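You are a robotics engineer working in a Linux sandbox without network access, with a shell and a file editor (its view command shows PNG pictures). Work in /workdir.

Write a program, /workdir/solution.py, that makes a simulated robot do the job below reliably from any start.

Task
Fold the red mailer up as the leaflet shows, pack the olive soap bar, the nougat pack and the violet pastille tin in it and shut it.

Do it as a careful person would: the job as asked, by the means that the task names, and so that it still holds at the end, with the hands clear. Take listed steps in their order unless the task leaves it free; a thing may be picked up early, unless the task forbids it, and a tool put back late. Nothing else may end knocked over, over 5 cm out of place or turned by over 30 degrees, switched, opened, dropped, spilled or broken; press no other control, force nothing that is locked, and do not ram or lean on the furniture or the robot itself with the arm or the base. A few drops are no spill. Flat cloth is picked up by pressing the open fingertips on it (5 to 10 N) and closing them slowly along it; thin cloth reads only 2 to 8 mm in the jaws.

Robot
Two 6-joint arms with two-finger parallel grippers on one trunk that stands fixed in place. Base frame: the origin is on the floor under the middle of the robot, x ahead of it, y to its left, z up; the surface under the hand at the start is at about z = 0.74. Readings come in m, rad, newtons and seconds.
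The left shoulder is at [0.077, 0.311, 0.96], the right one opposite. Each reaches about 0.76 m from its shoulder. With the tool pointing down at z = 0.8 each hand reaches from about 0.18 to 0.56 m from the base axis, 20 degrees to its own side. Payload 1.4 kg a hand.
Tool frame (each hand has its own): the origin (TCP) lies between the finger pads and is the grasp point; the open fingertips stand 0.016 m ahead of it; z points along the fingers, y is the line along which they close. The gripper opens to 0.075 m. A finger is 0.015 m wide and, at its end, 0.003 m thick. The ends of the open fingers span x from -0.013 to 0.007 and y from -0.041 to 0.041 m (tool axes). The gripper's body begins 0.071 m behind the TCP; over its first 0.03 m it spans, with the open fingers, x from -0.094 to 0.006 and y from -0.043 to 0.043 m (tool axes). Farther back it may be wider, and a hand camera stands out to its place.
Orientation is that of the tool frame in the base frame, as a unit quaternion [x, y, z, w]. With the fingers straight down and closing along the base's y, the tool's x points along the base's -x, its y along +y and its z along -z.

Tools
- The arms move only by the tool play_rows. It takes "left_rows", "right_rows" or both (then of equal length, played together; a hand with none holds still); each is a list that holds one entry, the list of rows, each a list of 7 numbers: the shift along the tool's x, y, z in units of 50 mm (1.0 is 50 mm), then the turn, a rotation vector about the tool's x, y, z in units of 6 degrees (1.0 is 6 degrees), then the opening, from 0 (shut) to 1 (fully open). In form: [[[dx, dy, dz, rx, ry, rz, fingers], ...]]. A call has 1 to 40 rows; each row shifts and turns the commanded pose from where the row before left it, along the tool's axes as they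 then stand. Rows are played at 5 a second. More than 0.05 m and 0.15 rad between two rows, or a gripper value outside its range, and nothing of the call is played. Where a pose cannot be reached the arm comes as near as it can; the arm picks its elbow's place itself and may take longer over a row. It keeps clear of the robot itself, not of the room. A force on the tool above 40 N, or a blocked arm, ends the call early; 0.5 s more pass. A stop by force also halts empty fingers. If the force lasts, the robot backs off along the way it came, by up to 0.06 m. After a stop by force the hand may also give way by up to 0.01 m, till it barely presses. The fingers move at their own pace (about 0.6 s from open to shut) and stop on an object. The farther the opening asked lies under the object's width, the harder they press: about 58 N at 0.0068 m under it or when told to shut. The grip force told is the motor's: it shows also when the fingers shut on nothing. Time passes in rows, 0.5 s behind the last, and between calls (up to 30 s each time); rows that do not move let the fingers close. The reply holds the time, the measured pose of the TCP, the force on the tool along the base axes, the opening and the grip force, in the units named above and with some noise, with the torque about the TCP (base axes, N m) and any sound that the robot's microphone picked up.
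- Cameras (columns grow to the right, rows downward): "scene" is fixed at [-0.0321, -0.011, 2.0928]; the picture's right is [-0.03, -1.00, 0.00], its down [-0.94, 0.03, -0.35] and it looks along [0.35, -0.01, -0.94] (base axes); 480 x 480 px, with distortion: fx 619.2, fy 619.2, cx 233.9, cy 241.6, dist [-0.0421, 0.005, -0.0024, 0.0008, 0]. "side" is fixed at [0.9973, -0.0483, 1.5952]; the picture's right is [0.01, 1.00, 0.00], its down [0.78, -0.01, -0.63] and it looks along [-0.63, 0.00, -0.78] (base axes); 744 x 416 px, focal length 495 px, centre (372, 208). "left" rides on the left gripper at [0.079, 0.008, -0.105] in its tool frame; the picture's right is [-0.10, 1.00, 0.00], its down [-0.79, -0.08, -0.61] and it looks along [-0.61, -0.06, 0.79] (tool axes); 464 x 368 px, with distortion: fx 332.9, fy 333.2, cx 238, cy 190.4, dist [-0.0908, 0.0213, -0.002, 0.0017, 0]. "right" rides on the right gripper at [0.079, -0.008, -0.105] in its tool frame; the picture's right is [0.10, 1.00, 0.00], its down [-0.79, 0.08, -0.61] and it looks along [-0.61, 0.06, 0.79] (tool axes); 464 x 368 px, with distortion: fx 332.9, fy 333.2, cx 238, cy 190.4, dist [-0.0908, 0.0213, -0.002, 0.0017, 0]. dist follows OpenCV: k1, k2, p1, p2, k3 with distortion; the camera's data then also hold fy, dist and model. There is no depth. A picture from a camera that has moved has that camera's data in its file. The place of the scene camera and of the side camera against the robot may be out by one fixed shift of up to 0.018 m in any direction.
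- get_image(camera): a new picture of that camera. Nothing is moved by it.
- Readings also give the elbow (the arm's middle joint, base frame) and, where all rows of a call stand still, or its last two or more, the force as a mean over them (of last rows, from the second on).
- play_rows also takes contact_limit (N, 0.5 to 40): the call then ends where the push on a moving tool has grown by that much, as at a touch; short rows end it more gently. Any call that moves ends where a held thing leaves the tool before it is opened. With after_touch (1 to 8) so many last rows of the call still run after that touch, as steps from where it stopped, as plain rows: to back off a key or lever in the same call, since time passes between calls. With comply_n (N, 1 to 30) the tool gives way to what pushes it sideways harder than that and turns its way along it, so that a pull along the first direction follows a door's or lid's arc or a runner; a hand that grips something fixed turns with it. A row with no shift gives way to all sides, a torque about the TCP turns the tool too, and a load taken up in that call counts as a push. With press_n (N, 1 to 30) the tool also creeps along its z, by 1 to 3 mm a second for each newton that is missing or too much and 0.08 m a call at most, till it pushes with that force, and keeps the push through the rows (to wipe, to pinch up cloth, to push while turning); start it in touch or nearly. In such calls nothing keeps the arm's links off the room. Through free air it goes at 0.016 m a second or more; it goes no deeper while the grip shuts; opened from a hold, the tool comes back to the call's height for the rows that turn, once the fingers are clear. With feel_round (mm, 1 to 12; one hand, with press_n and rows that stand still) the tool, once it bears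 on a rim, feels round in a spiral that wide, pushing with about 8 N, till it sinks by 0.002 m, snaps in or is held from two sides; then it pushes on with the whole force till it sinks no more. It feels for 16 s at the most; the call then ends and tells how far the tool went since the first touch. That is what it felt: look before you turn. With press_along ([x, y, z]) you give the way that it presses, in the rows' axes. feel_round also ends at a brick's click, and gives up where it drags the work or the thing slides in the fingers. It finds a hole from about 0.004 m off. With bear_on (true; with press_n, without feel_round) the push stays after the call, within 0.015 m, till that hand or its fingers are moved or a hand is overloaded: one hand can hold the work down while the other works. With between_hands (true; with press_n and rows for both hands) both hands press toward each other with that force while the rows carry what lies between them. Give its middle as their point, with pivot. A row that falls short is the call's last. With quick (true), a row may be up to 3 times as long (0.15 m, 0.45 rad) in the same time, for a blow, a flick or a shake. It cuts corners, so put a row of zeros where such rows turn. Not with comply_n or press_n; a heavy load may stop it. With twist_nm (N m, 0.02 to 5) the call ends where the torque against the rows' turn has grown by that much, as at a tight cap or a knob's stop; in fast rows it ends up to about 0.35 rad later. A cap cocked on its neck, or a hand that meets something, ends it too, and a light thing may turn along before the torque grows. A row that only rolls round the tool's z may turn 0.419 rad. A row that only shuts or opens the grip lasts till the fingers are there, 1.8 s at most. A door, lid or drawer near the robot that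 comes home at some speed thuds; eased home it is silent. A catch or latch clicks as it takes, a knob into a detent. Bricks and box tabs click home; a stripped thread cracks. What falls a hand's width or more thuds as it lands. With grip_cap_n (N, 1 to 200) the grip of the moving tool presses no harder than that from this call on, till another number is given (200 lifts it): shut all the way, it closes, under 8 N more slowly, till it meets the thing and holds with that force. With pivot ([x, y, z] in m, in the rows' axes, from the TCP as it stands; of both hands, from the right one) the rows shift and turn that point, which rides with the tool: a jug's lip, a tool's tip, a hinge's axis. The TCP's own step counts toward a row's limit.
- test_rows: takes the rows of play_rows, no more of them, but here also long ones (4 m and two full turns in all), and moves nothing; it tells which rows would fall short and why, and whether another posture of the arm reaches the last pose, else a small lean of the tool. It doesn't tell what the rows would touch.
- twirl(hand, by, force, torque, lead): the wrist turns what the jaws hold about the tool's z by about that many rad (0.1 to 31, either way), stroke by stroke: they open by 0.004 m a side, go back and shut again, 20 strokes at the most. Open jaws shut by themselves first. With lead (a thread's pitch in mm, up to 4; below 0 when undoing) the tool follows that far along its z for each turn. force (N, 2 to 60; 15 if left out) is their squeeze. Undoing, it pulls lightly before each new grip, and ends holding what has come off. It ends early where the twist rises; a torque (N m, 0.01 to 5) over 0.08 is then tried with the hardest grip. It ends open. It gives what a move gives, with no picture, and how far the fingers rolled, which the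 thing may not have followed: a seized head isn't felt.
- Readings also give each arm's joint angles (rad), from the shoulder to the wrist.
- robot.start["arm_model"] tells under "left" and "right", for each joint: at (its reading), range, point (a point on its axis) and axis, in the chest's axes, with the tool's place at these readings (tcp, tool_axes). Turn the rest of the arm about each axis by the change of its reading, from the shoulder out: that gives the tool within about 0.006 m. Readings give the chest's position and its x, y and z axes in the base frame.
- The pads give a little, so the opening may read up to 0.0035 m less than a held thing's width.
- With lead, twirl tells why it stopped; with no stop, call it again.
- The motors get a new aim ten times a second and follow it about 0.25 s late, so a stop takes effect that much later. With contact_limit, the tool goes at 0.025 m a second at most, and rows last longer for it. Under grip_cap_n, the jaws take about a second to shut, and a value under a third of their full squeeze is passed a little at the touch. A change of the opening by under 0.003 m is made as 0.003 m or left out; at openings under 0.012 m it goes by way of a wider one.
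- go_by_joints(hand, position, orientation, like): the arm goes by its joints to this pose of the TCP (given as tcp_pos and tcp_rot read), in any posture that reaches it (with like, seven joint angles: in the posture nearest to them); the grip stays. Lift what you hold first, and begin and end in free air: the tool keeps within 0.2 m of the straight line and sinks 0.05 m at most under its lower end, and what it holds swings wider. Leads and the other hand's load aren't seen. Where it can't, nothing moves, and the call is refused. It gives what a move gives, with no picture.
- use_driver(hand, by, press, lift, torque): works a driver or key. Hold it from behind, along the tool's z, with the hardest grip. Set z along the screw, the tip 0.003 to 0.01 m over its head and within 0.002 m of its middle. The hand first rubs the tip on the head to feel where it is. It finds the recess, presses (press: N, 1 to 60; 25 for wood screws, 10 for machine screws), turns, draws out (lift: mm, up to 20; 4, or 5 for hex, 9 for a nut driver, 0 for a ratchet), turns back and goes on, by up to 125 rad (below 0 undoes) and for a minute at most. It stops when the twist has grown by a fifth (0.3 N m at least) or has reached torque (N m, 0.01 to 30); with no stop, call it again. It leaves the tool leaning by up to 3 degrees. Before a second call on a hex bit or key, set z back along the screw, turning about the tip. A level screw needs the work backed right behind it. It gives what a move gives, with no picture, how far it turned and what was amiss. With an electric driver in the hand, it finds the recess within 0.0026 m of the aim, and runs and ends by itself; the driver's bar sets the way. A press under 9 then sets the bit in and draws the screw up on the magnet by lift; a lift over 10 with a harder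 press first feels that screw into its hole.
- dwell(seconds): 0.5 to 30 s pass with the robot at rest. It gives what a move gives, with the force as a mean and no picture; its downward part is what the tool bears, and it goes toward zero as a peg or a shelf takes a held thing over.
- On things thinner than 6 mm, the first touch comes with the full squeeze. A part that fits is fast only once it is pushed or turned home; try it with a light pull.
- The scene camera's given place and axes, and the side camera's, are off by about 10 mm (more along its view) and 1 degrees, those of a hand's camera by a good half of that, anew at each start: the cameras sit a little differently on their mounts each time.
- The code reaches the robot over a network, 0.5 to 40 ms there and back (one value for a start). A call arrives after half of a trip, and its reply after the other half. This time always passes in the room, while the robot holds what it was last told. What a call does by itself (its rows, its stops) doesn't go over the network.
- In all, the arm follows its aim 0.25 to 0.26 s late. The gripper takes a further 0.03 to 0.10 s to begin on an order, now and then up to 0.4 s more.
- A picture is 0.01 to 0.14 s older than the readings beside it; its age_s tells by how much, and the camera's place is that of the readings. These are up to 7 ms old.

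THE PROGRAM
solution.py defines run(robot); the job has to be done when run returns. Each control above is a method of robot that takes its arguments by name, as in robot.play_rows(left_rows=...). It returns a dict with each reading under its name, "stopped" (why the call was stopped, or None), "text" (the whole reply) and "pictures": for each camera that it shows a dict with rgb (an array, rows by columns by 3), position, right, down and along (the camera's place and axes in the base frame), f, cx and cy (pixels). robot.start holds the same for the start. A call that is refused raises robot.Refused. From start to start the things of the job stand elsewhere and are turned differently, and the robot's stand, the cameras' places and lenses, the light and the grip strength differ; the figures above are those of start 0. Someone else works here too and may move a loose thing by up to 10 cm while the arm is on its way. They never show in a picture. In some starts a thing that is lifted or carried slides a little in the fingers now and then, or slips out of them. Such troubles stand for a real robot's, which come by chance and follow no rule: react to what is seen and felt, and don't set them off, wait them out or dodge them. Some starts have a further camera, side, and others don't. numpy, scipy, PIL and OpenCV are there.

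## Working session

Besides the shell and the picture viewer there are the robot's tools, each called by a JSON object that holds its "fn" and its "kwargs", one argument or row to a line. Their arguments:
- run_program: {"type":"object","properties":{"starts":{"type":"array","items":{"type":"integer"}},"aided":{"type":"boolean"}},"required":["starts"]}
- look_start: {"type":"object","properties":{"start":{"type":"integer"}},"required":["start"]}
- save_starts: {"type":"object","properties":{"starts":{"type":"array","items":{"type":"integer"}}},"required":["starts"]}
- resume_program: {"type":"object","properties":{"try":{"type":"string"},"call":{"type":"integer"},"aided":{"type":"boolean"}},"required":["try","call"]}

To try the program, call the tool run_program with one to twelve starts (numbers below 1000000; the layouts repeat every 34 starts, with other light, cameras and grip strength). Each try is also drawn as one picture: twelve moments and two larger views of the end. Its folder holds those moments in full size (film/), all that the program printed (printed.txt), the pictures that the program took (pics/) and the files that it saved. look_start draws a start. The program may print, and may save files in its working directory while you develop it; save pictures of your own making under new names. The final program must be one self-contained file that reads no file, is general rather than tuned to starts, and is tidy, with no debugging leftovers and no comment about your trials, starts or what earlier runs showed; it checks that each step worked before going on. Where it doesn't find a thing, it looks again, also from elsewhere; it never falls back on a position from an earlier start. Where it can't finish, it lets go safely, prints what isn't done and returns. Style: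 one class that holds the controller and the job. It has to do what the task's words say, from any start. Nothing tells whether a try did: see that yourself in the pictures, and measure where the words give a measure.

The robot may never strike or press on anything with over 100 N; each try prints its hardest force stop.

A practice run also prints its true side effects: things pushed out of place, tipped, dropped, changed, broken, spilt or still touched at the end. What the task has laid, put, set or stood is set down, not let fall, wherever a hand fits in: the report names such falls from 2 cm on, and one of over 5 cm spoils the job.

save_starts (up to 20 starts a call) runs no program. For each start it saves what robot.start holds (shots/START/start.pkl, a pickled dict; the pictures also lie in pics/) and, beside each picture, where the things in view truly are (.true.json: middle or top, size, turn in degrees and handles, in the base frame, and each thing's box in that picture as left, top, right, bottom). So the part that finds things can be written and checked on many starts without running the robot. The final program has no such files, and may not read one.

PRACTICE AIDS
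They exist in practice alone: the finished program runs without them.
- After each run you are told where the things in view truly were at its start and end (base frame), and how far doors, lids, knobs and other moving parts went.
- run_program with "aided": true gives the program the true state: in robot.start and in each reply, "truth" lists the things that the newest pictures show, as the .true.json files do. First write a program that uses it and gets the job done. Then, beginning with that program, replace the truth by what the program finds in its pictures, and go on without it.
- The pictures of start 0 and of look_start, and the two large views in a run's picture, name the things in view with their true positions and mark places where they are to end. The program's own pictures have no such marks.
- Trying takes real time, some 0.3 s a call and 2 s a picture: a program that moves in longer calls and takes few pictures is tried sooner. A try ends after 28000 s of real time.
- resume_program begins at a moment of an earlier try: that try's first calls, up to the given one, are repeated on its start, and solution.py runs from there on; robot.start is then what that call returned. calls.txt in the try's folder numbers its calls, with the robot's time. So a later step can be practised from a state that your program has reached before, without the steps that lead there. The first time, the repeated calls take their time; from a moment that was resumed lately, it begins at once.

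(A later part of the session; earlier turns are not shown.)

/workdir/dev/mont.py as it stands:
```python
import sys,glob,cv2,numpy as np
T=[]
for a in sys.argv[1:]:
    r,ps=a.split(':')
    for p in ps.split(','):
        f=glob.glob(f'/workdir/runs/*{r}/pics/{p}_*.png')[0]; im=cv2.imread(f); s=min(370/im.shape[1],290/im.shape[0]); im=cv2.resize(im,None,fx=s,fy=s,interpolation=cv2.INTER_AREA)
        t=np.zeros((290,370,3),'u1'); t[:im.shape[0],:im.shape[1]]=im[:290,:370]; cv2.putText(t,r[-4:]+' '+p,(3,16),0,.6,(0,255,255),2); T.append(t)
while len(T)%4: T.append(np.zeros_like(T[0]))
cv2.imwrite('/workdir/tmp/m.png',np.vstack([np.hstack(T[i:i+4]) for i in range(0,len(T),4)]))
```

View /workdir/tmp/ends110.png

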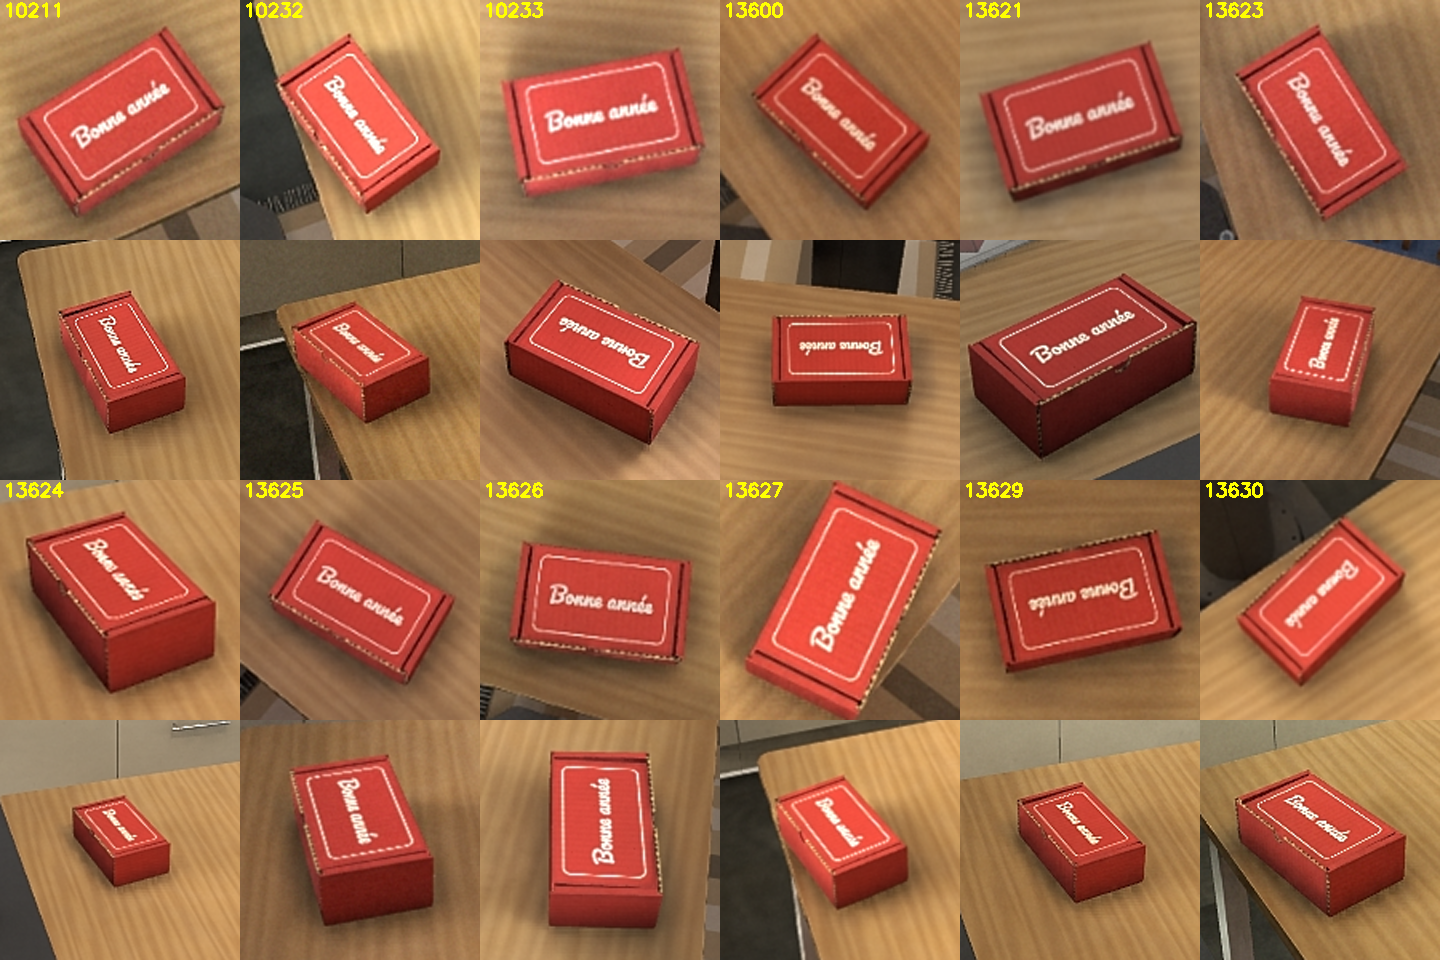

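View /workdir/tmp/inside110.png

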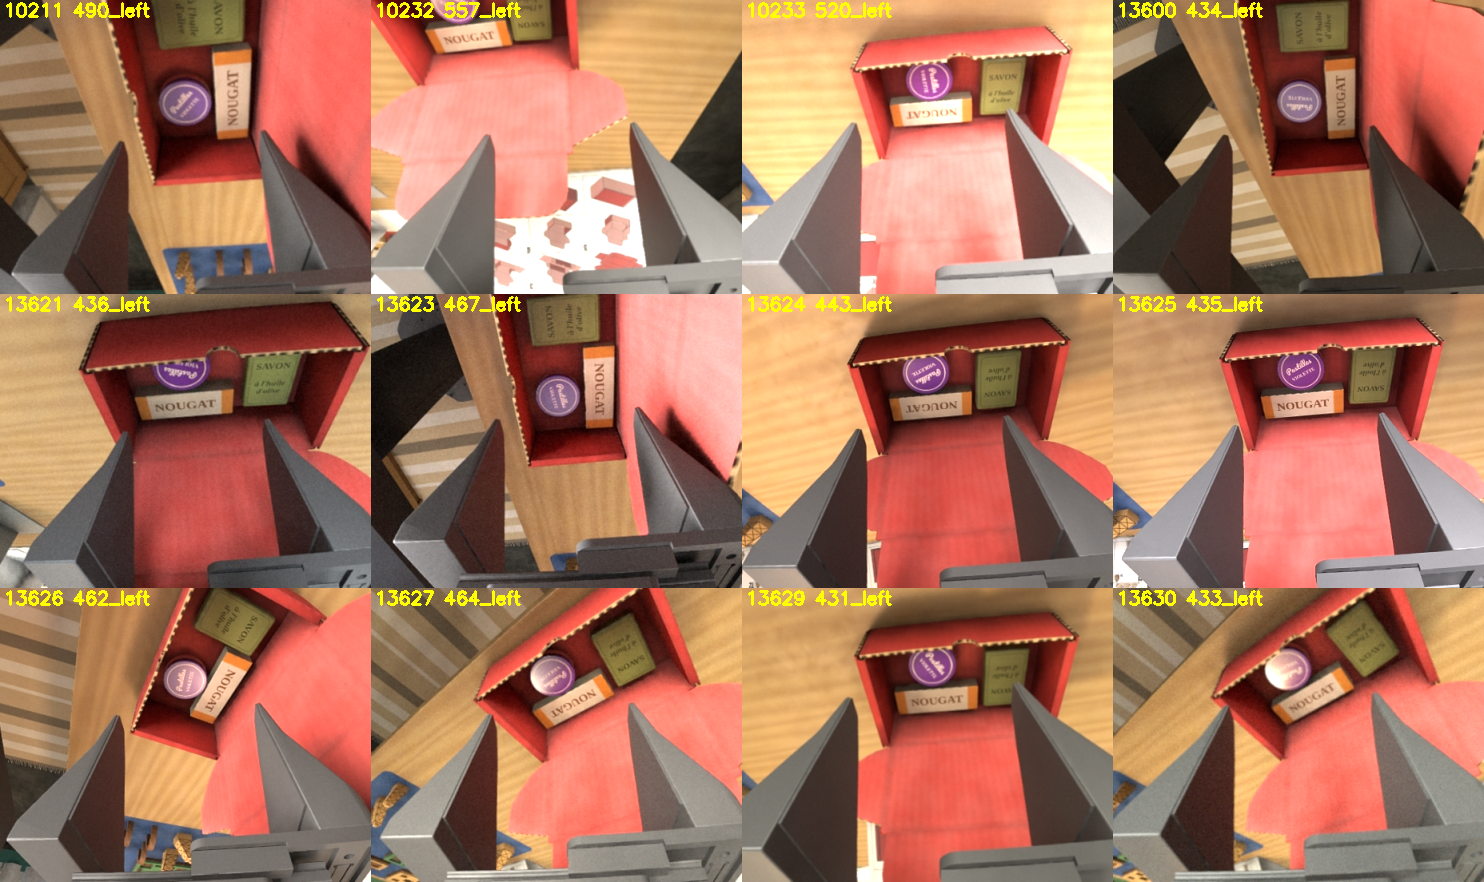

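```bash
cd /workdir && cmp solution.py tmp/final_110.py && echo same && ls -d */ && ls | head -80 && cat src/22_track.py
```

```text
same
__pycache__/
dev/
pics/
runs/
shots/
src/
src_074/
src_076/
src_082/
src_083b/
src_084/
src_085/
src_102/
src_110/
src_pre_tidy/
start0/
tmp/
__pycache__
dev
pics
runs
shots
solution.py
src
src_074
src_076
src_082
src_083b
src_084
src_085
src_102
src_110
src_pre_tidy
start0
tmp

    # ------------------------------------------------------------------ following the mailer

    def locked_creases(self):
        """The creases that the walls whose tabs have clicked home keep square."""
        parts = ('outer', 'top', 'inner', 'front ear', 'back ear')
        locked = {f'{side} {part}': 90.0 for side in SIDE if self.latched[side] for part in parts}
        return locked and {**locked, 'front': 90.0, 'back': 89.0}

    def overlap(self, views, box, fold):
        """The area (m^2, all views together) that is red inside the model's silhouette, less the area that isn't."""
        frames = self.frames(box, fold)
        return sum(float(cv2.sumElems(view['evidence'] * self.silhouette(view, frames))[0]) for view in views)

    def scan_creases(self, views, panels, expected):
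        """Tries each of these creases at all angles; where the views can't tell, it stays as expected.

        The silhouette tells, and so does a panel's pale cut edge. A tilted floor leaves the back wall flat."""
        def merit(fold, panel):
            axes, origin = self.frames(fold=fold)[panel]
            rim = self.rim[panel][0] @ axes.T + origin
            cut = sum(self.sample(view['cut'], self.project(view, rim)).sum() for view in views)
            surprise = min(abs(fold[panel] - expected[panel]) / 30, 1)
            return self.overlap(views, self.box, fold) + 3e-5 * cut - 1.2e-4 * surprise

        for panel in panels:
            sweep = np.arange(-10 * (panel != 'floor'), self.most(panel) + 1, 5.0)
            folds = [{**self.fold, panel: angle, **({'back': angle} if panel == 'floor' and angle else {})}
                     for angle in np.r_[expected[panel], self.fold[panel], sweep]]
            self.fold = max(folds, key=lambda fold: merit(fold, panel))

    @staticmethod
    def most(panel):
        """The largest angle that a crease is looked for at."""
        return 90 if panel in ('floor', 'front', 'back') or 'outer' in panel else 95 if panel == 'lid' else 135

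    def scan_table(self, views, turned=48):
        """Looks for the mailer, folded as expected, round its expected place and turned by up to so much."""
        view, half = views[0], 70
        middle = self.at(0, 0, 0.03)
        per_metre = (self.project(view, middle + np.eye(3)[:2] / 100) - self.project(view, middle)) * 100
        padded = cv2.copyMakeBorder(view['evidence'], half, half, half, half, cv2.BORDER_CONSTANT, value=0)
        boxes = [self.box]
        for heading in self.box[2] + np.arange(-turned, turned + 1, 6):
            shape = self.silhouette(view, self.frames([*self.box[:2], heading])).astype('f')
            pixel = cv2.minMaxLoc(cv2.matchTemplate(padded, shape, cv2.TM_CCORR))[3]
            boxes.append(np.r_[self.box[:2] + np.linalg.solve(per_metre.T, np.array(pixel) - half), heading])
        self.box = max(boxes, key=lambda box: self.overlap(views, box, self.fold) + 3e-4 * (box is boxes[0]))

    def fit_edges(self, views, doubtful):
        """Fits the mailer's pose and its creases to the edges of the red, each as freely as it is in doubt."""
        panels = [panel for panel in PANELS if panel != 'floor' and panel not in self.locked_creases()
                  and (panel in doubtful or self.fold['back' if panel == 'lid' else panel] > 15)]
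        most = [self.most(panel) for panel in panels]
        start = np.r_[self.box, [self.fold[panel] for panel in panels]]
        slack = np.r_[0.006, 0.006, 3, [8 if panel in doubtful else 3 for panel in panels]]

        def frames(state):
            return self.frames(state[:3], {**self.fold, **dict(zip(panels, state[3:]))})

        def errors(state):
            placed = frames(state)
            edges = [self.robust(self.misfit(view, placed, found) / noise) / 2 for view, found, noise in matches]
            return np.concatenate([*edges, (state - start) / slack, np.maximum(state[3:] - most, 0)])

        state = start
        for reach in (7, 4, 2.5):
            matches = [(view, self.edges(view, frames(state), reach * view['zoom']), reach * view['zoom'] / 4)
                       for view in views]
            state = least_squares(errors, state, x_scale=slack, max_nfev=8).x
        self.box = np.r_[state[:2], wrap(state[2])]
        self.fold.update(zip(panels, np.minimum(state[3:], most)))

    def weigh(self, view):
        """Adds to a view what each pixel says for the mailer being there, and where thin pale lines cross the red."""
        pixel = np.linalg.norm(self.at(0, 0, 0.03) - view['place']) / view['f']
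        zoom = max(1, 0.0015 / pixel)
        thin, wide = (np.ones((2 * int(1.5 * zoom) + more,) * 2, 'u1') for more in (1, 3))
        closed = cv2.morphologyEx((view['red'] | view['hidden']).astype('u1'), cv2.MORPH_CLOSE, wide)
        outside = ~binary_fill_holes(closed)
        well_in, well_out = (cv2.erode(part.astype('u1'), thin) for part in (~outside, outside))
        evidence = view['red'] * well_in - (0.5 + 0.5 * view['ground']) * well_out
        cut = (cv2.morphologyEx(view['red_green'], cv2.MORPH_BLACKHAT, wide) > 0.2) & ~outside & ~view['hidden']
        view.update(zoom=zoom, evidence=(evidence * pixel ** 2).astype('f'), ground=closed == 0,
                    cut=cv2.blur(cv2.dilate(cut.astype('f'), thin), wide.shape))

    def fit_mailer(self, views, doubtful):
        """Fits the model to the views from its expected pose, then from wider searches till it agrees with them."""
        for view in views:
            self.weigh(view)
        locked = self.locked_creases()
        box, expected, fits = self.box, {**self.fold, **locked}, []
        doubtful = [panel for panel in doubtful if panel not in locked]
        for turned in (0, 48, 180):
            self.box, self.fold = box, dict(expected)
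            if turned:
                self.scan_table(views, turned)
            self.scan_creases(views, doubtful, expected)
            self.scan_table(views)
            self.scan_creases(views, doubtful, expected)
            self.fit_edges(views, doubtful)
            fits.append((self.overlap(views, self.box, self.fold) - 2e-6 * turned, self.box, self.fold))
            _, self.box, self.fold = max(fits, key=lambda fit: fit[0])
            agreement = self.agreement(views)
            if agreement > 0.93 and (turned or not doubtful):
                return
        if agreement < 0.7:
            self.box, self.fold = box, expected
            raise Hindered('the mailer does not look as it should')

    def agreement(self, views):
        """One where the views show red all over the model's silhouette, zero where they do so on half of it."""
        covered = np.concatenate([view['evidence'][self.silhouette(view, self.frames()) > 0] for view in views])
        return covered.sum() / (np.abs(covered).sum() + 1e-4)

    def track(self, *doubtful, hand=None):
        """Looks where the mailer is and how it is folded; the creases named may be far from what was expected."""
        self.fit_mailer([self.look(name) for name in self.fixed + [hand] * bool(hand)], doubtful)

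    def inspect(self, hands, place, yaws, slope, *doubtful):
        """As track, with a close look by each of these hands, which then stand clear; gives what they saw.

        The place (a, b, z) to look at and the yaws to look along are given for the left hand."""
        views = []
        for hand in hands:
            s = SIDE[hand]
            views.append(self.gaze(hand, self.at(*np.multiply(place, [1, s, 1])), [0.26, 0.3],
                                   self.box[2] + s * np.array(yaws), slope))
            self.park(hand)
        views = list(filter(None, views))
        self.fit_mailer([self.look(name) for name in self.fixed] + views, doubtful)
        return views
```

```bash
cd /workdir && ls runs | grep ^110 && cat runs/110_start10232/printed.txt && ls runs/110_start10232/pics | grep -v json | tr '\n' ' ' && cat src/50_steps.py src/60_job.py
```

```text
110_start10211
110_start10232
110_start10233
110_start13600
110_start13621
110_start13623
110_start13624
110_start13625
110_start13626
110_start13627
110_start13629
110_start13630
While packing the pastille tin: stopped in row 1 (left hand): the held thing left the tool; the commanded pose is now the measured one
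While folding the left wing: the mailer does not look as it should
While folding the left wing: the mailer does not look as it should
While folding the left wing: the mailer does not look as it should
While folding the left wing: the mailer does not look as it should
While folding the left wing: the mailer does not look as it should
While folding the left wing: the mailer does not look as it should
The mailer is folded, packed and shut.
000_left.png 000_right.png 000_scene.png 000_side.png 004_scene.png 005_side.png 007_left.png 010_left.png 012_left.png 015_left.png 017_left.png 019_left.png 024_right.png 026_right.png 029_right.png 031_right.png 034_right.png 036_right.png 039_scene.png 040_side.png 041_scene.png 042_side.png 043_scene.png 044_side.png 048_scene.png 049_side.png 053_scene.png 054_side.png 058_scene.png 059_side.png 061_scene.png 062_side.png 064_scene.png 065_side.png 067_scene.png 068_side.png 074_scene.png 075_side.png 078_scene.png 079_side.png 108_scene.png 109_side.png 110_scene.png 111_side.png 118_scene.png 119_side.png 120_scene.png 121_side.png 123_left.png 147_scene.png 148_side.png 150_scene.png 151_side.png 156_scene.png 157_side.png 160_scene.png 161_side.png 178_scene.png 179_side.png 182_scene.png 183_side.png 186_scene.png 187_side.png 204_left.png 206_scene.png 207_side.png 208_scene.png 209_side.png 211_left.png 227_scene.png 228_side.png 235_scene.png 236_side.png 239_scene.png 240_side.png 257_right.png 259_scene.png 260_side.png 261_scene.png 262_side.png 264_left.png 284_scene.png 285_side.png 289_scene.png 290_side.png 293_scene.png 294_side.png 304_scene.png 305_side.png 312_scene.png 313_side.png 330_scene.png 331_side.png 332_right.png 341_scene.png 342_side.png 346_scene.png 347_side.png 350_scene.png 351_side.png 364_scene.png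 365_side.png 380_scene.png 381_side.png 382_left.png 388_scene.png 389_side.png 392_scene.png 393_side.png 398_scene.png 399_side.png 400_scene.png 401_side.png 403_left.png 412_scene.png 413_side.png 422_left.png 424_scene.png 425_side.png 426_scene.png 427_side.png 429_right.png 439_scene.png 440_side.png 449_right.png 451_scene.png 452_side.png 453_scene.png 454_side.png 455_scene.png 456_side.png 458_left.png 473_scene.png 474_side.png 475_scene.png 476_side.png 478_left.png 484_scene.png 485_side.png 489_scene.png 490_side.png 492_left.png 494_scene.png 495_side.png 496_scene.png 497_side.png 499_left.png 506_scene.png 507_side.png 519_left.png 521_scene.png 522_side.png 525_scene.png 526_side.png 529_scene.png 530_side.png 557_left.png 559_scene.png 560_side.png 562_scene.png 563_side.png 568_scene.png 569_side.png 575_scene.png 576_side.png 581_scene.png 582_side.png 585_scene.png 586_side.png 591_scene.png 592_side.png 595_scene.png 596_side.png 601_scene.png 602_side.png 605_scene.png 606_side.png 611_scene.png 612_side.png 615_scene.png 616_side.png 619_scene.png 620_side.png 625_scene.png 626_side.png 630_scene.png 631_side.png 634_scene.png 635_side.png 660_left.png 662_scene.png 663_side.png 669_scene.png 670_side.png 673_scene.png 674_side.png 699_right.png 701_scene.png 702_side.png 705_scene.png 706_side.png 711_scene.png 712_side.png 714_scene.png 715_side.png 727_left.png 729_scene.png 730_side.png 733_scene.png 734_side.png 759_left.png 762_right.png 764_scene.png 765_side.png 
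    # ------------------------------------------------------------------ the walls

    def lift_front(self):
        """Tilts the floor up against the pinned back wall, which starts the back crease, and pinches the front wall."""
        edge, tilt = (-0.1172, 0.03), self.fold['back']
        self.pin('right', 'back', 0.097, 0.0, self.aim(90, 22, 40))
        if tilt < 15:
            first = self.get_under('left', 'floor', edge, 90)
        else:
            self.fold['floor'] = tilt
            self.track('floor')
            first = (max(self.fold['floor'] - 8, 10), 0.018, 0, 0.45, 0, 38, 45)
            pose = self.stroke('floor', edge, 90, first)[0]
            self.travel('left', pose[:3], 0.04 * pose[1][:, 2])
        keys = [(22, 0.006, 2, 0.45, 0, 38, 42), (45, 0.018, 0, 0.45, 0, 38, 45), (92, 0.02, 0, 0.45, 0, 38, 28)]
        self.play({'left': self.stroke('floor', edge, 90, first, *(key for key in keys if key[0] > first[0]), lift=1.5),
                   'right': self.line('right', [(None, None, None, -16 * UP)])})
        self.catch_up('left', self.crease('floor', 92)[0][:, 2])
        self.wait(7)
        self.play({'left': self.stroke('floor', edge, 90, keys[-1], (64, 0.02, 0, 0.3, 0, 38, 26))})
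        self.grip('left', 0.0)
        if self.width('left') < 0.001:
            raise Hindered('the front edge slid off the finger')
        self.fold.update(floor=64, back=64)
        self.shift('right', 0.02 * UP - 0.07 * self.goal['right'][1][:, 2])
        self.park('right')
        self.fold['back'] = 53
        keys = [(*self.box, *key) for key in ((5, 59, 0), (0, 70, 3), (0, 90, 2))]
        self.play({'left': self.carry('left', 'front', *keys)})

    def raise_front(self):
        """Takes the mailer by its front wall, and bends that well over, since card springs back."""
        if self.fold['front'] < 25:
            self.lift_front()
        else:
            self.pinch('left', -1, -0.03, 38)
        box = self.stations['overbend']
        self.play({'left': self.carry('left', 'front', (*box, 0, 90, 1), (*box, 0, 100, 3), (*box, 0, 147, 4))})
        self.wait(12)
        self.play({'left': self.carry('left', 'front', (*box, 0, 86, 1), (*box[:2], -75, 0, 86, 1))})
        self.fold['back'] = 42
        self.let_go('left')
        self.park('left')
        self.track('front', 'back')

    def raise_back(self):
        """Pins the left side panel, and pushes the lid from behind till the back wall is bent well over."""
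        self.slide(self.stations['back'])
        self.pin('left', 'left inner', 0.0, 0.196, self.aim(0, 15), 0.55)
        start = min(self.fold['back'] - 7, 80)
        keys = [(start, 0.208, -0.16, 10, 0, 62), (start, 0.208, -0.085, 10, 0, 62), (90, 0.208, -0.06, 10, 0, 58),
                (120, 0.18, -0.05, 10, 0, 48), (151, 0.135, -0.04, 10, 0, 35)]
        self.travel('right', self.shove('back', keys[0])[0])
        self.settle('right', 0.003)
        self.play({'right': self.shove('back', *keys)})
        self.catch_up('right', self.crease('back', 151)[0][:, 2])
        self.wait(22)
        self.play({'right': self.shove('back', keys[4], keys[3], (86, 0.208, -0.07, 10, 0, 54),
                                       (80, 0.208, -0.19, 10, 0, 54))})
        self.fold['back'] = 85
        self.park('right')
        self.shift('left', 0.08 * UP)
        self.park('left')
        self.track('back')

    def fold_in(self, side, part):
        """Pushes an ear or a wing round from outside and well into the box, and keeps it there a while."""
        s, panel = SIDE[side], f'{side} {part}'
        a, keys = TUCKS[part]
        keys = [(angle, a, s * b, s * yaw, 0, -62 * s) for angle, b, yaw in keys]
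        path = self.shove(panel, *keys)
        across, home = (self.crease(panel, angle)[0][:, 2] for angle in (10, keys[-1][0]))
        lead = [(path[0][0] - gap * across, *path[0][1:]) for gap in (0.022, 0.017, 0.012, 0.008, 0.004)]
        self.travel(side, lead[0], 0.04 * path[0][1][:, 2])
        self.settle(side, 0.003)
        if part == 'wing':
            self.play({side: lead})
            self.follow(side, path + path[-1:] * 7, 7)
            self.wait(12)
            self.play({side: self.shove(panel, keys[-1], (80, *keys[-1][1:]))})
        else:
            self.play({side: lead + path + [(*path[-1], home)]})
            self.catch_up(side, home, 5)
            self.wait(12)
        self.fold[panel] = 88 if part == 'wing' else 85
        self.shift(side, -0.09 * self.goal[side][1][:, 2])

    def fold_ears(self, side):
        self.hold(OTHER[side], self.stations[f'{side} ears'], -0.02, 25, 8)
        for part in ('back ear', 'front ear'):
            if self.fold[f'{side} {part}'] < 65:
                self.fold_in(side, part)
        self.let_go(OTHER[side])
        self.park(OTHER[side])
        self.fold['back'] = min(self.fold['back'], 76)
        self.inspect([side], (0, 0.1, 0.03), (-90, -70, -50, -30), 0, 'back', f'{side} back ear', f'{side} front ear')

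    def lift_side(self, side):
        """Gets under a flat side panel and lifts it upright once, so that it stays raised."""
        panel, top, edge = f'{side} outer', f'{side} top', (0.008, SIDE[side] * 0.2238)
        if self.fold[top] + self.fold[f'{side} inner'] < 15:
            under = self.get_under(side, panel, edge, 0)
            upright = (92, 0.018, 0, 0.45, 0, 33, 15)
            self.play({side: self.stroke(panel, edge, 0, under, (25, 0.006, 2, 0.45, 0, 35, 40),
                                         (50, 0.016, 0, 0.45, 0, 34, 38), upright, lift=1.5)})
            self.wait(4)
            self.play({side: self.stroke(panel, edge, 0, upright, (50, 0.016, 0, 0.45, 0, 33, 40),
                                         (50, -0.02, 0, 0.45, 0, 33, 40))})
            self.fold[panel] = 49
            self.track(panel)
            if self.fold[panel] > 25:
                return
            self.fold.update({panel: 0, top: 2 * self.fold[panel]})
            self.track(top)
            if self.fold[top] < 15:
                raise Hindered(f'the {side} side panel slid off the finger')
        self.pull_side(side)

    def pull_side(self, side):
        """Where only the inner half of a side panel has come up: pinches that and pulls the outer half up by it."""
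        s, outer, top, inner = SIDE[side], f'{side} outer', f'{side} top', f'{side} inner'

        def pose(angle, bend, out, opening):
            frame, origin = self.frames(fold={**self.fold, outer: angle, top: bend - self.fold[inner]})[inner]
            return origin + frame @ [0.008, s * (0.208 + out), 0], self.aim(0, 28, s * (angle + bend - 90)), opening

        angle, bend = self.fold[outer], self.fold[top] + self.fold[inner]
        self.travel(side, pose(angle, max(bend, 30), 0.03, 0.45), -0.02 * UP)
        self.settle(side, 0.002)
        self.move(side, pose(angle, max(bend, 30), 0, 0.45), (None, None, 0.0), (None,))
        if not 0.001 < self.width(side) < 0.008:
            raise Hindered(f'the {side} side panel is not in the jaws')
        keys = self.between([(angle, max(bend, 30)), (35, 25), (86, 15)], [4, 4])
        self.play({side: [pose(*key, 0, 0.0) for key in keys]})
        self.wait(4)
        keys = [(86, 15, 0, 0), (48, 20, 0, 0), (48, 20, 0, 0.45), (48, 20, 0.04, 0.45)]
        self.play({side: [pose(*key) for key in self.between(keys, [4, 4, 0.01, 0.15])]})
        self.fold.update({outer: 48, top: 20 - self.fold[inner]})
        self.track(outer, top)
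        if self.fold[outer] < 25:
            raise Hindered(f'the {side} side panel does not stay up')

    def nudge_back(self, side):
        """Sets the back wall quite upright, so that its ear doesn't stand in the way of the side wall's top."""
        s = SIDE[side]
        for _ in range(2):
            start = min(self.fold['back'], 74) - 10 + min(self.fold['lid'], 0) / 2
            keys = [(angle, 0.185, 0.11 * s, -10 * s, 0, -62 * s) for angle in (start, 98, 74)]
            path = self.shove('back', *keys[:2])
            self.travel(side, path[0], 0.04 * path[0][1][:, 2])
            self.play({side: path})
            self.catch_up(side, self.crease('back', 98)[0][:, 2], 3)
            self.wait(3)
            self.play({side: self.shove('back', *keys[1:])})
            self.fold['back'] = 83
            self.shift(side, -0.06 * path[0][1][:, 2])
            self.track('back')
            if self.fold['back'] > 78:
                break

    def clasp(self, side, lean, depth, gap=None):
        """The pose of shut jaws round a rolled side wall, leaning into the box, with the tips so far below its top."""
        s, tilt = SIDE[side], np.radians(lean)
        axes = self.aim(0, 33, s * lean)
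        gap = gap or 0.0097 * np.cos(tilt) + depth * np.sin(tilt)
        outer_tip = self.at(0.01, s * (0.0948 + depth * np.sin(tilt)), 0.0645 - depth)
        return outer_tip - gap / 2 * s * axes[:, 1], axes, 0.0, FREE

    def stand_side(self, side):
        """Poses in which a hand stands a raised side panel upright and rolls its inner half over the ears."""
        s, panel, start = SIDE[side], f'{side} outer', self.fold[f'{side} outer'] - 14
        keys = [(0, 0.034, 0, 20, 2), (30, 0.034, 0.5, 20, 3.5), (60, 0.034, 0.76, 18, 3), (90, 0.036, 0.7, 10, 3),
                (120, 0.042, 0.68, -4, 3), (150, 0.05, 0.58, -14, 2)]
        if self.fold[f'{side} top'] + self.fold[f'{side} inner'] < 45:
            return self.shove(panel, (start, 0, 0.2 * s, 0, 33, -52 * s), (60, 0, 0.197 * s, 0, 33, -42 * s),
                              (90, 0, 0.197 * s, 0, 33, -20 * s)) + self.roll_over(side, *keys)
        path = []
        for angle, roll, push in self.between([(np.clip(start, 25, 70), 54, 0), (75, 45, 1.5), (94, 25, 2)], [4, 4, 1]):
            frame, origin = self.crease(panel, angle)
            axes = self.aim(0, 33, -s * roll)
            path.append((origin + frame @ [0, s * 0.145, -CARD / 2] - s * 0.68 * JAW / 2 * axes[:, 1], axes, 0.68,
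                         push * frame[:, 2]))
        return path + self.roll_over(side, (80, 0.035, 0.7, 16, 3), *keys[-3:])

    def roll_side(self, side):
        """Rolls a side panel up and over the ears, and works its tabs into the floor's slots."""
        panels, holder = [f'{side} {part}' for part in ('outer', 'top', 'inner')], OTHER[side]
        first = not self.latched[holder]
        front = 83 if first else 90
        self.hold(holder, self.stations[f'{side} wall'], front=front)
        if self.fold[panels[0]] < 20:
            self.lift_side(side)
        if first:
            self.fold['front'] = front
            self.play({holder: self.carry(holder, 'front', (*self.box, 0, 90, 13))})
            self.nudge_back(side)
        path = self.stand_side(side)
        self.travel(side, path[0], 0.04 * path[0][1][:, 2])
        self.play({side: path})
        self.fold.update(dict.fromkeys(panels, 90))
        self.move(side, (*self.clasp(side, 14, 0.034, 0.04)[:2], 0.58), step=0.008)
        self.seat_tabs(side)
        self.let_go(holder)
        self.park(holder)
        self.track(*panels, hand=side)
        if self.fold[panels[0]] > 80 and self.fold[panels[1]] + self.fold[panels[2]] > 160:
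            self.press_top(side)
        self.seating = None
        self.park(side)
        self.track(*panels)

    def seat_tabs(self, side):
        """Squeezes the rolled wall, so that its tabs come over their slots, and rocks the jaws till they click in."""
< truncated lines 235-249 >

    def press_top(self, side):
        """Presses the top of a rolled wall home, lightly at first to feel that the fingertips stand on it."""
        b = SIDE[side] * 0.0892
        self.move(side, (self.at(0, b, 0.076), self.aim(0, 33), 0.0))
        self.settle(side)
        self.move(side, (self.at(0, b, 0.069),), (None, None, None, -5 * UP), (None,), step=0.005)
        if self.pose(side)[0][2] > TABLE + 0.06:
            self.move(side, (None, None, None, -16 * UP), (None,))
        self.shift(side, 0.05 * UP)

    # ------------------------------------------------------------------ the lid

    def fold_wing(self, side):
        self.hold(OTHER[side], self.stations[f'{side} wing'])
        self.fold_in(side, 'wing')
        self.wings_in.add(side)
        self.let_go(OTHER[side])
        self.park(OTHER[side])
        self.inspect([side], (0.04, 0.09, 0.11), (0, -15, -30, 15), 45, f'{side} wing', 'lid')

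    def on_flap(self, hand, *keys):
        """Poses in which the pad of the upper finger bears on the tuck flap from outside.

        Each key gives: the flap's angle, how far the lid gives way, the tool's angle from upright, the tips'
        distance from the crease, the gap of the jaws, and the pushes down and toward the back."""
        s, back, path = SIDE[hand], turn('z', self.box[2])[:, 0], []
        for flap, lid, lean, reach, gap, down, push in self.between(keys, [5, 5, 5, 0.008, 0.008, 2, 2]):
            frame, origin = self.frames(fold={**self.fold, 'flap': flap, 'lid': self.fold['lid'] + lid})['flap']
            axes = self.aim(-90 * s, 36, s * lean)
            clear = (0.058 - reach) * np.sin(np.radians(max(lean - flap - lid, 0)))
            path.append((origin + frame @ [0.2216 + reach, 0.015 * s, -0.002] + s * (clear - gap / 2) * axes[:, 1],
                         axes, gap / JAW, push * back - down * UP))
        return path

    def fold_flap(self, hand):
        """Pinches the tuck flap and breaks its crease, then presses its end down till it is bent well over."""
        self.slide(self.stations['lid'])
        start = self.fold['flap']
        if start < 30:
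            path = []
            for flap, back, down in self.between([(start, 0, 0), (start, 0, 7), (start + 20, 2.5, 7), (50, 1.5, 6),
                                                  (78, 0.5, 4), (42, 0, 0)], [5, 1, 3.5]):
                frame, origin = self.crease('flap', flap)
                path.append((origin + frame @ [0.2336, 0.015 * SIDE[hand], 0],
                             frame @ turn('y', 90) @ self.lean(-90 * SIDE[hand], 36), 0.0,
                             back * turn('z', self.box[2])[:, 0] - down * UP))
            self.come_to(hand, (path[0][0] - 0.06 * path[0][1][:, 2], path[0][1], 0.6), FREE, 0.008)
            self.move(hand, path[0][:2])
            self.settle(hand, 0.002)
            self.grip(hand, 0.0)
            if self.width(hand) < 0.001:
                raise Hindered('the tuck flap is not in the jaws')
            self.play({hand: path[:-8]})
            self.wait(3)
            self.play({hand: path[-8:] + self.on_flap(hand, *[(36, 0, 42, 0.012, 0.014, 0, 0)] * 3,
                                                      (36, 0, 42, 0.052, 0.014, 0, 0))})
            start = 42
        else:
            pose = self.on_flap(hand, (start - 8, 0, min(start, 70), 0.052, 0.025, 0, 0))[0]
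            self.travel(hand, pose, 0.03 * pose[1][:, 2])
            self.settle(hand, 0.002)
        keys = [(start - 6, 0, min(start, 70), 0.052, 0.014, 0, 0),
                (start - 2, 1, min(start + 20, 76), 0.052, 0.02, 1.5, 0.5),
                (max(start, 66), 3, 76, 0.053, 0.02, 4, 0.5), (90, 5, 72, 0.052, 0.02, 4, 0.5),
                (110, 3, 68, 0.048, 0.02, 3.5, 1), (123, 2, 67, 0.047, 0.02, 3, 1.3)]
        self.play({hand: self.on_flap(hand, *keys)})
        self.wait(8)
        self.play({hand: self.on_flap(hand, keys[-1], (95, 1, 66, 0.046, 0.02, 0, 0), (60, 0, 64, 0.048, 0.02, 0, 0),
                                      (60, 0, 64, 0.085, 0.02, 0, 0))})
        self.fold['flap'] = 73
        self.inspect([hand], (0.04, 0.05, 0.15), (-75, -60, -90, -45), 65, 'flap', 'lid')

    def astride(self, hand, *keys):
        """Poses in which the jaws stand astride the corner between lid and tuck flap.

        Each key gives: the angles of lid and flap, the front finger's distance from the flap's crease, and the pushes
        toward the lid's crease and round it."""
        s, path = SIDE[hand], []
        for lid, flap, reach, down, push in self.between(keys, [4, 5, 0.005, 2, 2]):
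            lean = np.interp(lid, [10, 20, 40, 56, 70], [2, 5, 15, 27, 35])
            frames = self.frames(fold={**self.fold, 'lid': lid, 'flap': flap})
            axes, (frame, origin) = self.aim(-90 * s, 36, s * lean), frames['lid']
            front = frames['flap'][1] + frames['flap'][0] @ [0.2216 + reach, 0.012 * s, -0.002]
            gap = ((front - origin) @ frame[:, 2] + 0.002) / -(s * axes[:, 1] @ frame[:, 2])
            gap = min(gap + 0.0006 * max(115 - flap, 0), 0.056)
            path.append((front + gap / 2 * s * axes[:, 1], axes, gap / JAW, frame @ [-down, 0, push]))
        return path

    def lower_lid(self, hand):
        """Keeps the tuck flap bent between the jaws while they lower the lid, till it is inside the front wall."""
        if self.fold['lid'] < 35:
            self.slide(self.stations['lid'])
        elif np.linalg.norm(self.box[:2] - self.stations['lid'][:2]) > 0.05:
            raise Hindered('the half-shut mailer is out of reach')
        flap, lid = self.fold['flap'], self.fold['lid']
        bending = [(5, max(95, flap), 0.046, 2, 0), (3, 112, 0.042, 2.5, 0), (2, 121, 0.036, 2.5, 0),
                   (10, 121, 0.036, 2.5, 1.5)]
        keys = [(lid + 2, flap, 0.046, 0, 0), *[(min(lid + ahead, 52), *key) for ahead, *key in bending],
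                (56, 121, 0.035, 2.5, 2), (70, 120, 0.032, 2, 2.5)]
        tip, axes, opening, _ = self.astride(hand, keys[0])[0]
        self.come_to(hand, (tip - 0.012 * axes[:, 2], axes, opening), -0.01 * UP, 0.002)
        self.move(hand, (tip,), step=0.008)
        if not self.follow(hand, self.astride(hand, *keys[:-1]), 3, 0.018):
            self.wings_in.clear()
            raise Hindered('a wing of the lid catches on a side wall')
        self.follow(hand, self.astride(hand, *keys[-2:]) + self.astride(hand, keys[-1]) * 3, 4.5)

    def on_lid(self, hand, *keys):
        """Poses in which the rear finger bears on the lid.

        Each key gives: the lid's angle, the gap of the jaws, the tool's angle from upright and the push."""
        s, path = SIDE[hand], []
        for lid, gap, lean, push in self.between(keys, [4, 0.008, 5, 2]):
            axes, (frame, origin) = self.aim(-90 * s, 36, s * lean), self.crease('lid', lid)
            path.append((origin + frame @ [0.1896, 0.012 * s, -CARD / 2] - gap / 2 * s * axes[:, 1], axes, gap / JAW,
                         push * frame[:, 2]))
        return path

    def shut_lid(self, hand):
        """Lowers the lid, holds it home till its crease has set, and looks from both sides whether it stays shut."""
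        if self.fold['lid'] < 62:
            self.lower_lid(hand)
            keys = [(70, 0.037, 35, 3), (74, 0.045, 14, 3), (78, 0.065, 5, 4), (91, 0.07, 0, 10)]
        else:
            keys = [(self.fold['lid'] - 12, 0.07, 0, 0), (self.fold['lid'], 0.07, 0, 0), (91, 0.07, 0, 12)]
            self.come_to(hand, self.on_lid(hand, keys[0])[0][:3], -0.02 * UP, 0.003)
        self.follow(hand, self.on_lid(hand, *keys), 4)
        for _ in range(3):
            self.wait(30)
        self.fold.update(lid=90, flap=90)
        self.shift(hand, 0.06 * UP)
        self.wait(5)
        views = self.inspect([hand, OTHER[hand]], (-0.02, 0.05, 0.05), (-75, -60, -90, -45), 60,
                             'lid', 'flap', 'left wing', 'right wing')
        self.shut = self.fold['lid'] > (72 if views else 84) and sum(map(self.gape, views)) < 15e-6
        if not self.shut:
            self.fold['lid'] = min(self.fold['lid'], 84)

    def gape(self, view):
        """The area (m^2) of the black hole that shows at the lid's near front corner while the lid is ajar."""
        corner = self.at(-0.045, 0.08 * SIDE[view['name']], 0.066)
        pixel, red = np.linalg.norm(corner - view['place']) / view['f'], view['light'][..., 0]
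        centre = self.project(view, corner).astype(int).tolist()
        near = cv2.circle(np.zeros(red.shape, 'u1'), centre, int(0.014 / pixel), 1, -1)
        usual = np.median(red[self.silhouette(view, self.frames()) > 0])
        return (near * (red < usual / 4)).sum() * pixel ** 2

    # ------------------------------------------------------------------ the job

    def place_blank(self):
        """Drags the flat blank as far along the way to its station as one grip lasts."""
        way = np.array(self.way_of_blank())
        lasts, grip = self.nook_grip(way)
        if lasts < 3:
            raise Hindered('the blank is out of reach')
        self.drag(way[:lasts], grip)
        self.last_drags += lasts == len(way)
        self.park(*SIDE)
        self.track()

    def blank_is_placed(self):
        """Whether the blank is near enough to its station; more slack is given where drag after drag ends beside it."""
        miss, slack = self.stations['blank'] - self.box, np.interp(self.last_drags, [1, 4], [1, 1.7])
        return np.linalg.norm(miss[:2]) < 0.018 * slack and abs(wrap(miss[2])) < 8 * slack

    def next_step(self):
        """The first step that is not done, as far as is seen."""
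        fold = self.fold
        if not self.stations:
            return Step('finding the blank', self.calibrate)
        for name in GOODS:
            if name not in self.goods and name not in self.carried:
                return Step(f'finding the {name}', lambda: self.find(name))
        if fold['front'] < 60:
            stations = ('blank', 'overbend', 'back')
            if not self.blank_is_placed():
                return Step('turning the blank', self.place_blank, (), stations)
            return Step('raising the front wall', self.raise_front, ('floor', 'front', 'back'), stations)
        if fold['back'] < 55:
            return Step('raising the back wall', self.raise_back, ('front', 'back', 'lid'), ('back',))
        for side in SIDE:
            ears = (f'{side} front ear', f'{side} back ear')
            if fold[f'{side} outer'] < 25 and min(map(fold.get, ears)) < 60:
                return Step(f'folding the {side} ears', lambda: self.fold_ears(side), ('front', 'back', *ears),
                            (f'{side} ears',))
        for side in ('right', 'left'):
            if not self.latched[side]:
                creases = ('front', 'back', f'{side} outer', f'{side} top', f'{side} inner')
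                return Step(f'locking the {side} wall', lambda: self.roll_side(side), creases, (f'{side} wall',))
        for name in GOODS:
            if name not in self.packed:
                return Step(f'packing the {name}', lambda: self.pack(name), ('lid',))
        if fold['lid'] < 35:
            for side in SIDE:
                if side not in self.wings_in or fold[f'{side} wing'] < 65:
                    return Step(f'folding the {side} wing', lambda: self.fold_wing(side), ('lid', f'{side} wing'))
            if fold['flap'] < 58:
                return Step('folding the tuck flap', lambda: self.fold_flap('left'), ('lid', 'flap'))
        if not self.shut:
            return Step('shutting the lid', lambda: self.shut_lid('left'), ('lid', 'flap', 'left wing', 'right wing'))
        return None

    def make_room(self, stations):
        """The step that gets one of the goods out of the way of the work at these stations, if any is in it."""
        order = list(STATIONS)
        later = order[order.index(stations[0]):order.index('packing')]
        for name, pose in self.goods.items():
            if self.clear_of_work(self.outline(name, pose), stations).min() < 0.002:
                return Step(f'moving the {name} aside', lambda: self.move_aside(name, stations, later))
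        return None

    def withdraw(self):
        """Puts back any of the goods that is in the jaws, lets go of everything and takes both hands out of the way."""
        self.goal = {hand: (*self.pose(hand), self.goal[hand][2], FREE) for hand in SIDE}
        self.trim, self.seating = dict.fromkeys(SIDE, np.zeros(6)), None
        if self.load and self.width(self.load.hand) > 0.008:
            with contextlib.suppress(Hindered, self.robot.Refused):
                self.set_down(*self.load[:4], -0.085 * UP)
        load, self.load = self.load, None
        for hand in SIDE:
            tip, axes, _, _ = self.goal[hand]
            back = tip - 0.05 * axes[:, 2]
            release = [(None, None, min(self.width(hand) / JAW + 0.3, 1.0)), (None,), (None,)]
            ways = [release, [(back,), (back + 0.06 * UP,)]] if self.surroundings()(tip) < 0.07 else []
            if load and load.hand == hand and self.width(hand) > 0.008:
                ways = [[(np.r_[tip[:2], TABLE + 0.012],)], release, [(np.r_[tip[:2], TABLE + 0.11],)]]
            for way in ways:
                with contextlib.suppress(Hindered, self.robot.Refused):
                    self.move(hand, *way, grip_cap_n=200 if way is ways[-1] else 10)
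        for hand in SIDE:
            with contextlib.suppress(Hindered, self.robot.Refused):
                self.park(hand)

    def recover(self, creases):
        """After a mishap: gets clear, and looks at the mailer anew; the goods will be looked for again."""
        self.withdraw()
        if self.stations:
            self.fold['floor'], self.goods = 0.0, {}
            with contextlib.suppress(Hindered):
                self.track(*creases)

    def do(self):
        """Takes step after step, each till it is seen to be done, and gives up on one that fails time and again."""
        attempts = collections.Counter()
        while step := self.next_step():
            step = step.stations and self.make_room(step.stations) or step
            attempts[step.what] += 1
            if attempts[step.what] > 10:
                self.withdraw()
                print(f'Not done: {step.what}, and all that comes after it.')
                return
            try:
                step.action()
            except (Hindered, self.robot.Refused) as trouble:
                print(f'While {step.what}: {trouble}')
                self.recover(step.creases)
        self.withdraw()
        astray = [panel for panel in ('flap', 'left wing', 'right wing') if self.fold[panel] < 60]
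        if astray:
            print(f"Not done: tucking in the lid's {' and '.join(astray)}.")
        else:
            print('The mailer is folded, packed and shut.')


def run(robot):
    MailerJob(robot).do()
```

```bash
cd /workdir && python3 dev/mont.py 110_start10232:557,559,560,562,563,568,569,575,576,630,631,660 && sed -n 520,665p runs/110_start10232/calls.txt | cut -c1-130 | grep -v get_image | head -100
```

```text
520 1038.7 s play_rows
521 1042.2 s play_rows
523 1046.6 s play_rows
526 1054.6 s play_rows
529 1057.2 s play_rows
530 1058.9 s play_rows
531 1060.1 s play_rows
532 1065.9 s play_rows
535 1073.5 s play_rows
536 1074.3 s play_rows
537 1075.0 s play_rows
538 1075.7 s play_rows
539 1076.5 s play_rows
542 1079.0 s play_rows
543 1080.7 s play_rows
544 1081.9 s play_rows
545 1087.6 s play_rows
548 1095.3 s play_rows
549 1096.1 s play_rows
552 1098.5 s play_rows
553 1100.2 s play_rows
554 1101.4 s play_rows
555 1107.2 s play_rows
558 1114.8 s play_rows
559 1115.5 s play_rows
562 1118.2 s play_rows
563 1119.9 s play_rows
564 1121.1 s play_rows
565 1126.8 s play_rows
568 1134.6 s play_rows
569 1135.3 s play_rows
572 1138.0 s play_rows
573 1139.8 s play_rows
574 1141.0 s play_rows
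575 1146.7 s play_rows
578 1154.6 s play_rows
579 1155.4 s play_rows
582 1158.7 s play_rows
583 1160.7 s play_rows
586 1163.5 s play_rows
587 1165.2 s play_rows
588 1166.4 s play_rows
589 1172.2 s play_rows
592 1179.9 s play_rows
593 1180.6 s play_rows
594 1181.4 s play_rows
597 1184.8 s play_rows
598 1186.8 s play_rows
601 1192.4 s play_rows
602 1193.9 s play_rows
603 1195.1 s play_rows
604 1196.2 s play_rows
605 1197.3 s play_rows
606 1198.5 s play_rows
607 1199.6 s play_rows
608 1200.7 s play_rows
609 1201.8 s play_rows
610 1203.0 s play_rows
611 1204.3 s play_rows
612 1205.4 s play_rows
613 1206.5 s play_rows
614 1207.7 s play_rows
615 1208.8 s play_rows
616 1209.9 s play_rows
617 1211.0 s play_rows
618 1212.0 s play_rows
619 1224.5 s dwell
620 1228.8 s play_rows
621 1230.6 s play_rows
622 1233.3 s play_rows
623 1239.1 s play_rows
624 1242.8 s play_rows
626 1246.8 s play_rows
629 1254.9 s play_rows
630 1255.6 s play_rows
631 1256.3 s play_rows
632 1257.0 s play_rows
633 1257.8 s play_rows
636 1261.2 s play_rows
637 1263.3 s play_rows
640 1270.0 s play_rows
641 1271.5 s play_rows
642 1272.7 s play_rows
643 1273.8 s play_rows
644 1274.9 s play_rows
645 1276.0 s play_rows
646 1277.2 s play_rows
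647 1278.3 s play_rows
648 1279.4 s play_rows
649 1280.6 s play_rows
650 1281.7 s play_rows
651 1282.8 s play_rows
652 1284.0 s play_rows
653 1285.1 s play_rows
654 1286.2 s play_rows
655 1287.3 s play_rows
656 1288.5 s play_rows
657 1289.4 s play_rows
658 1301.9 s dwell
659 1306.3 s play_rows
```

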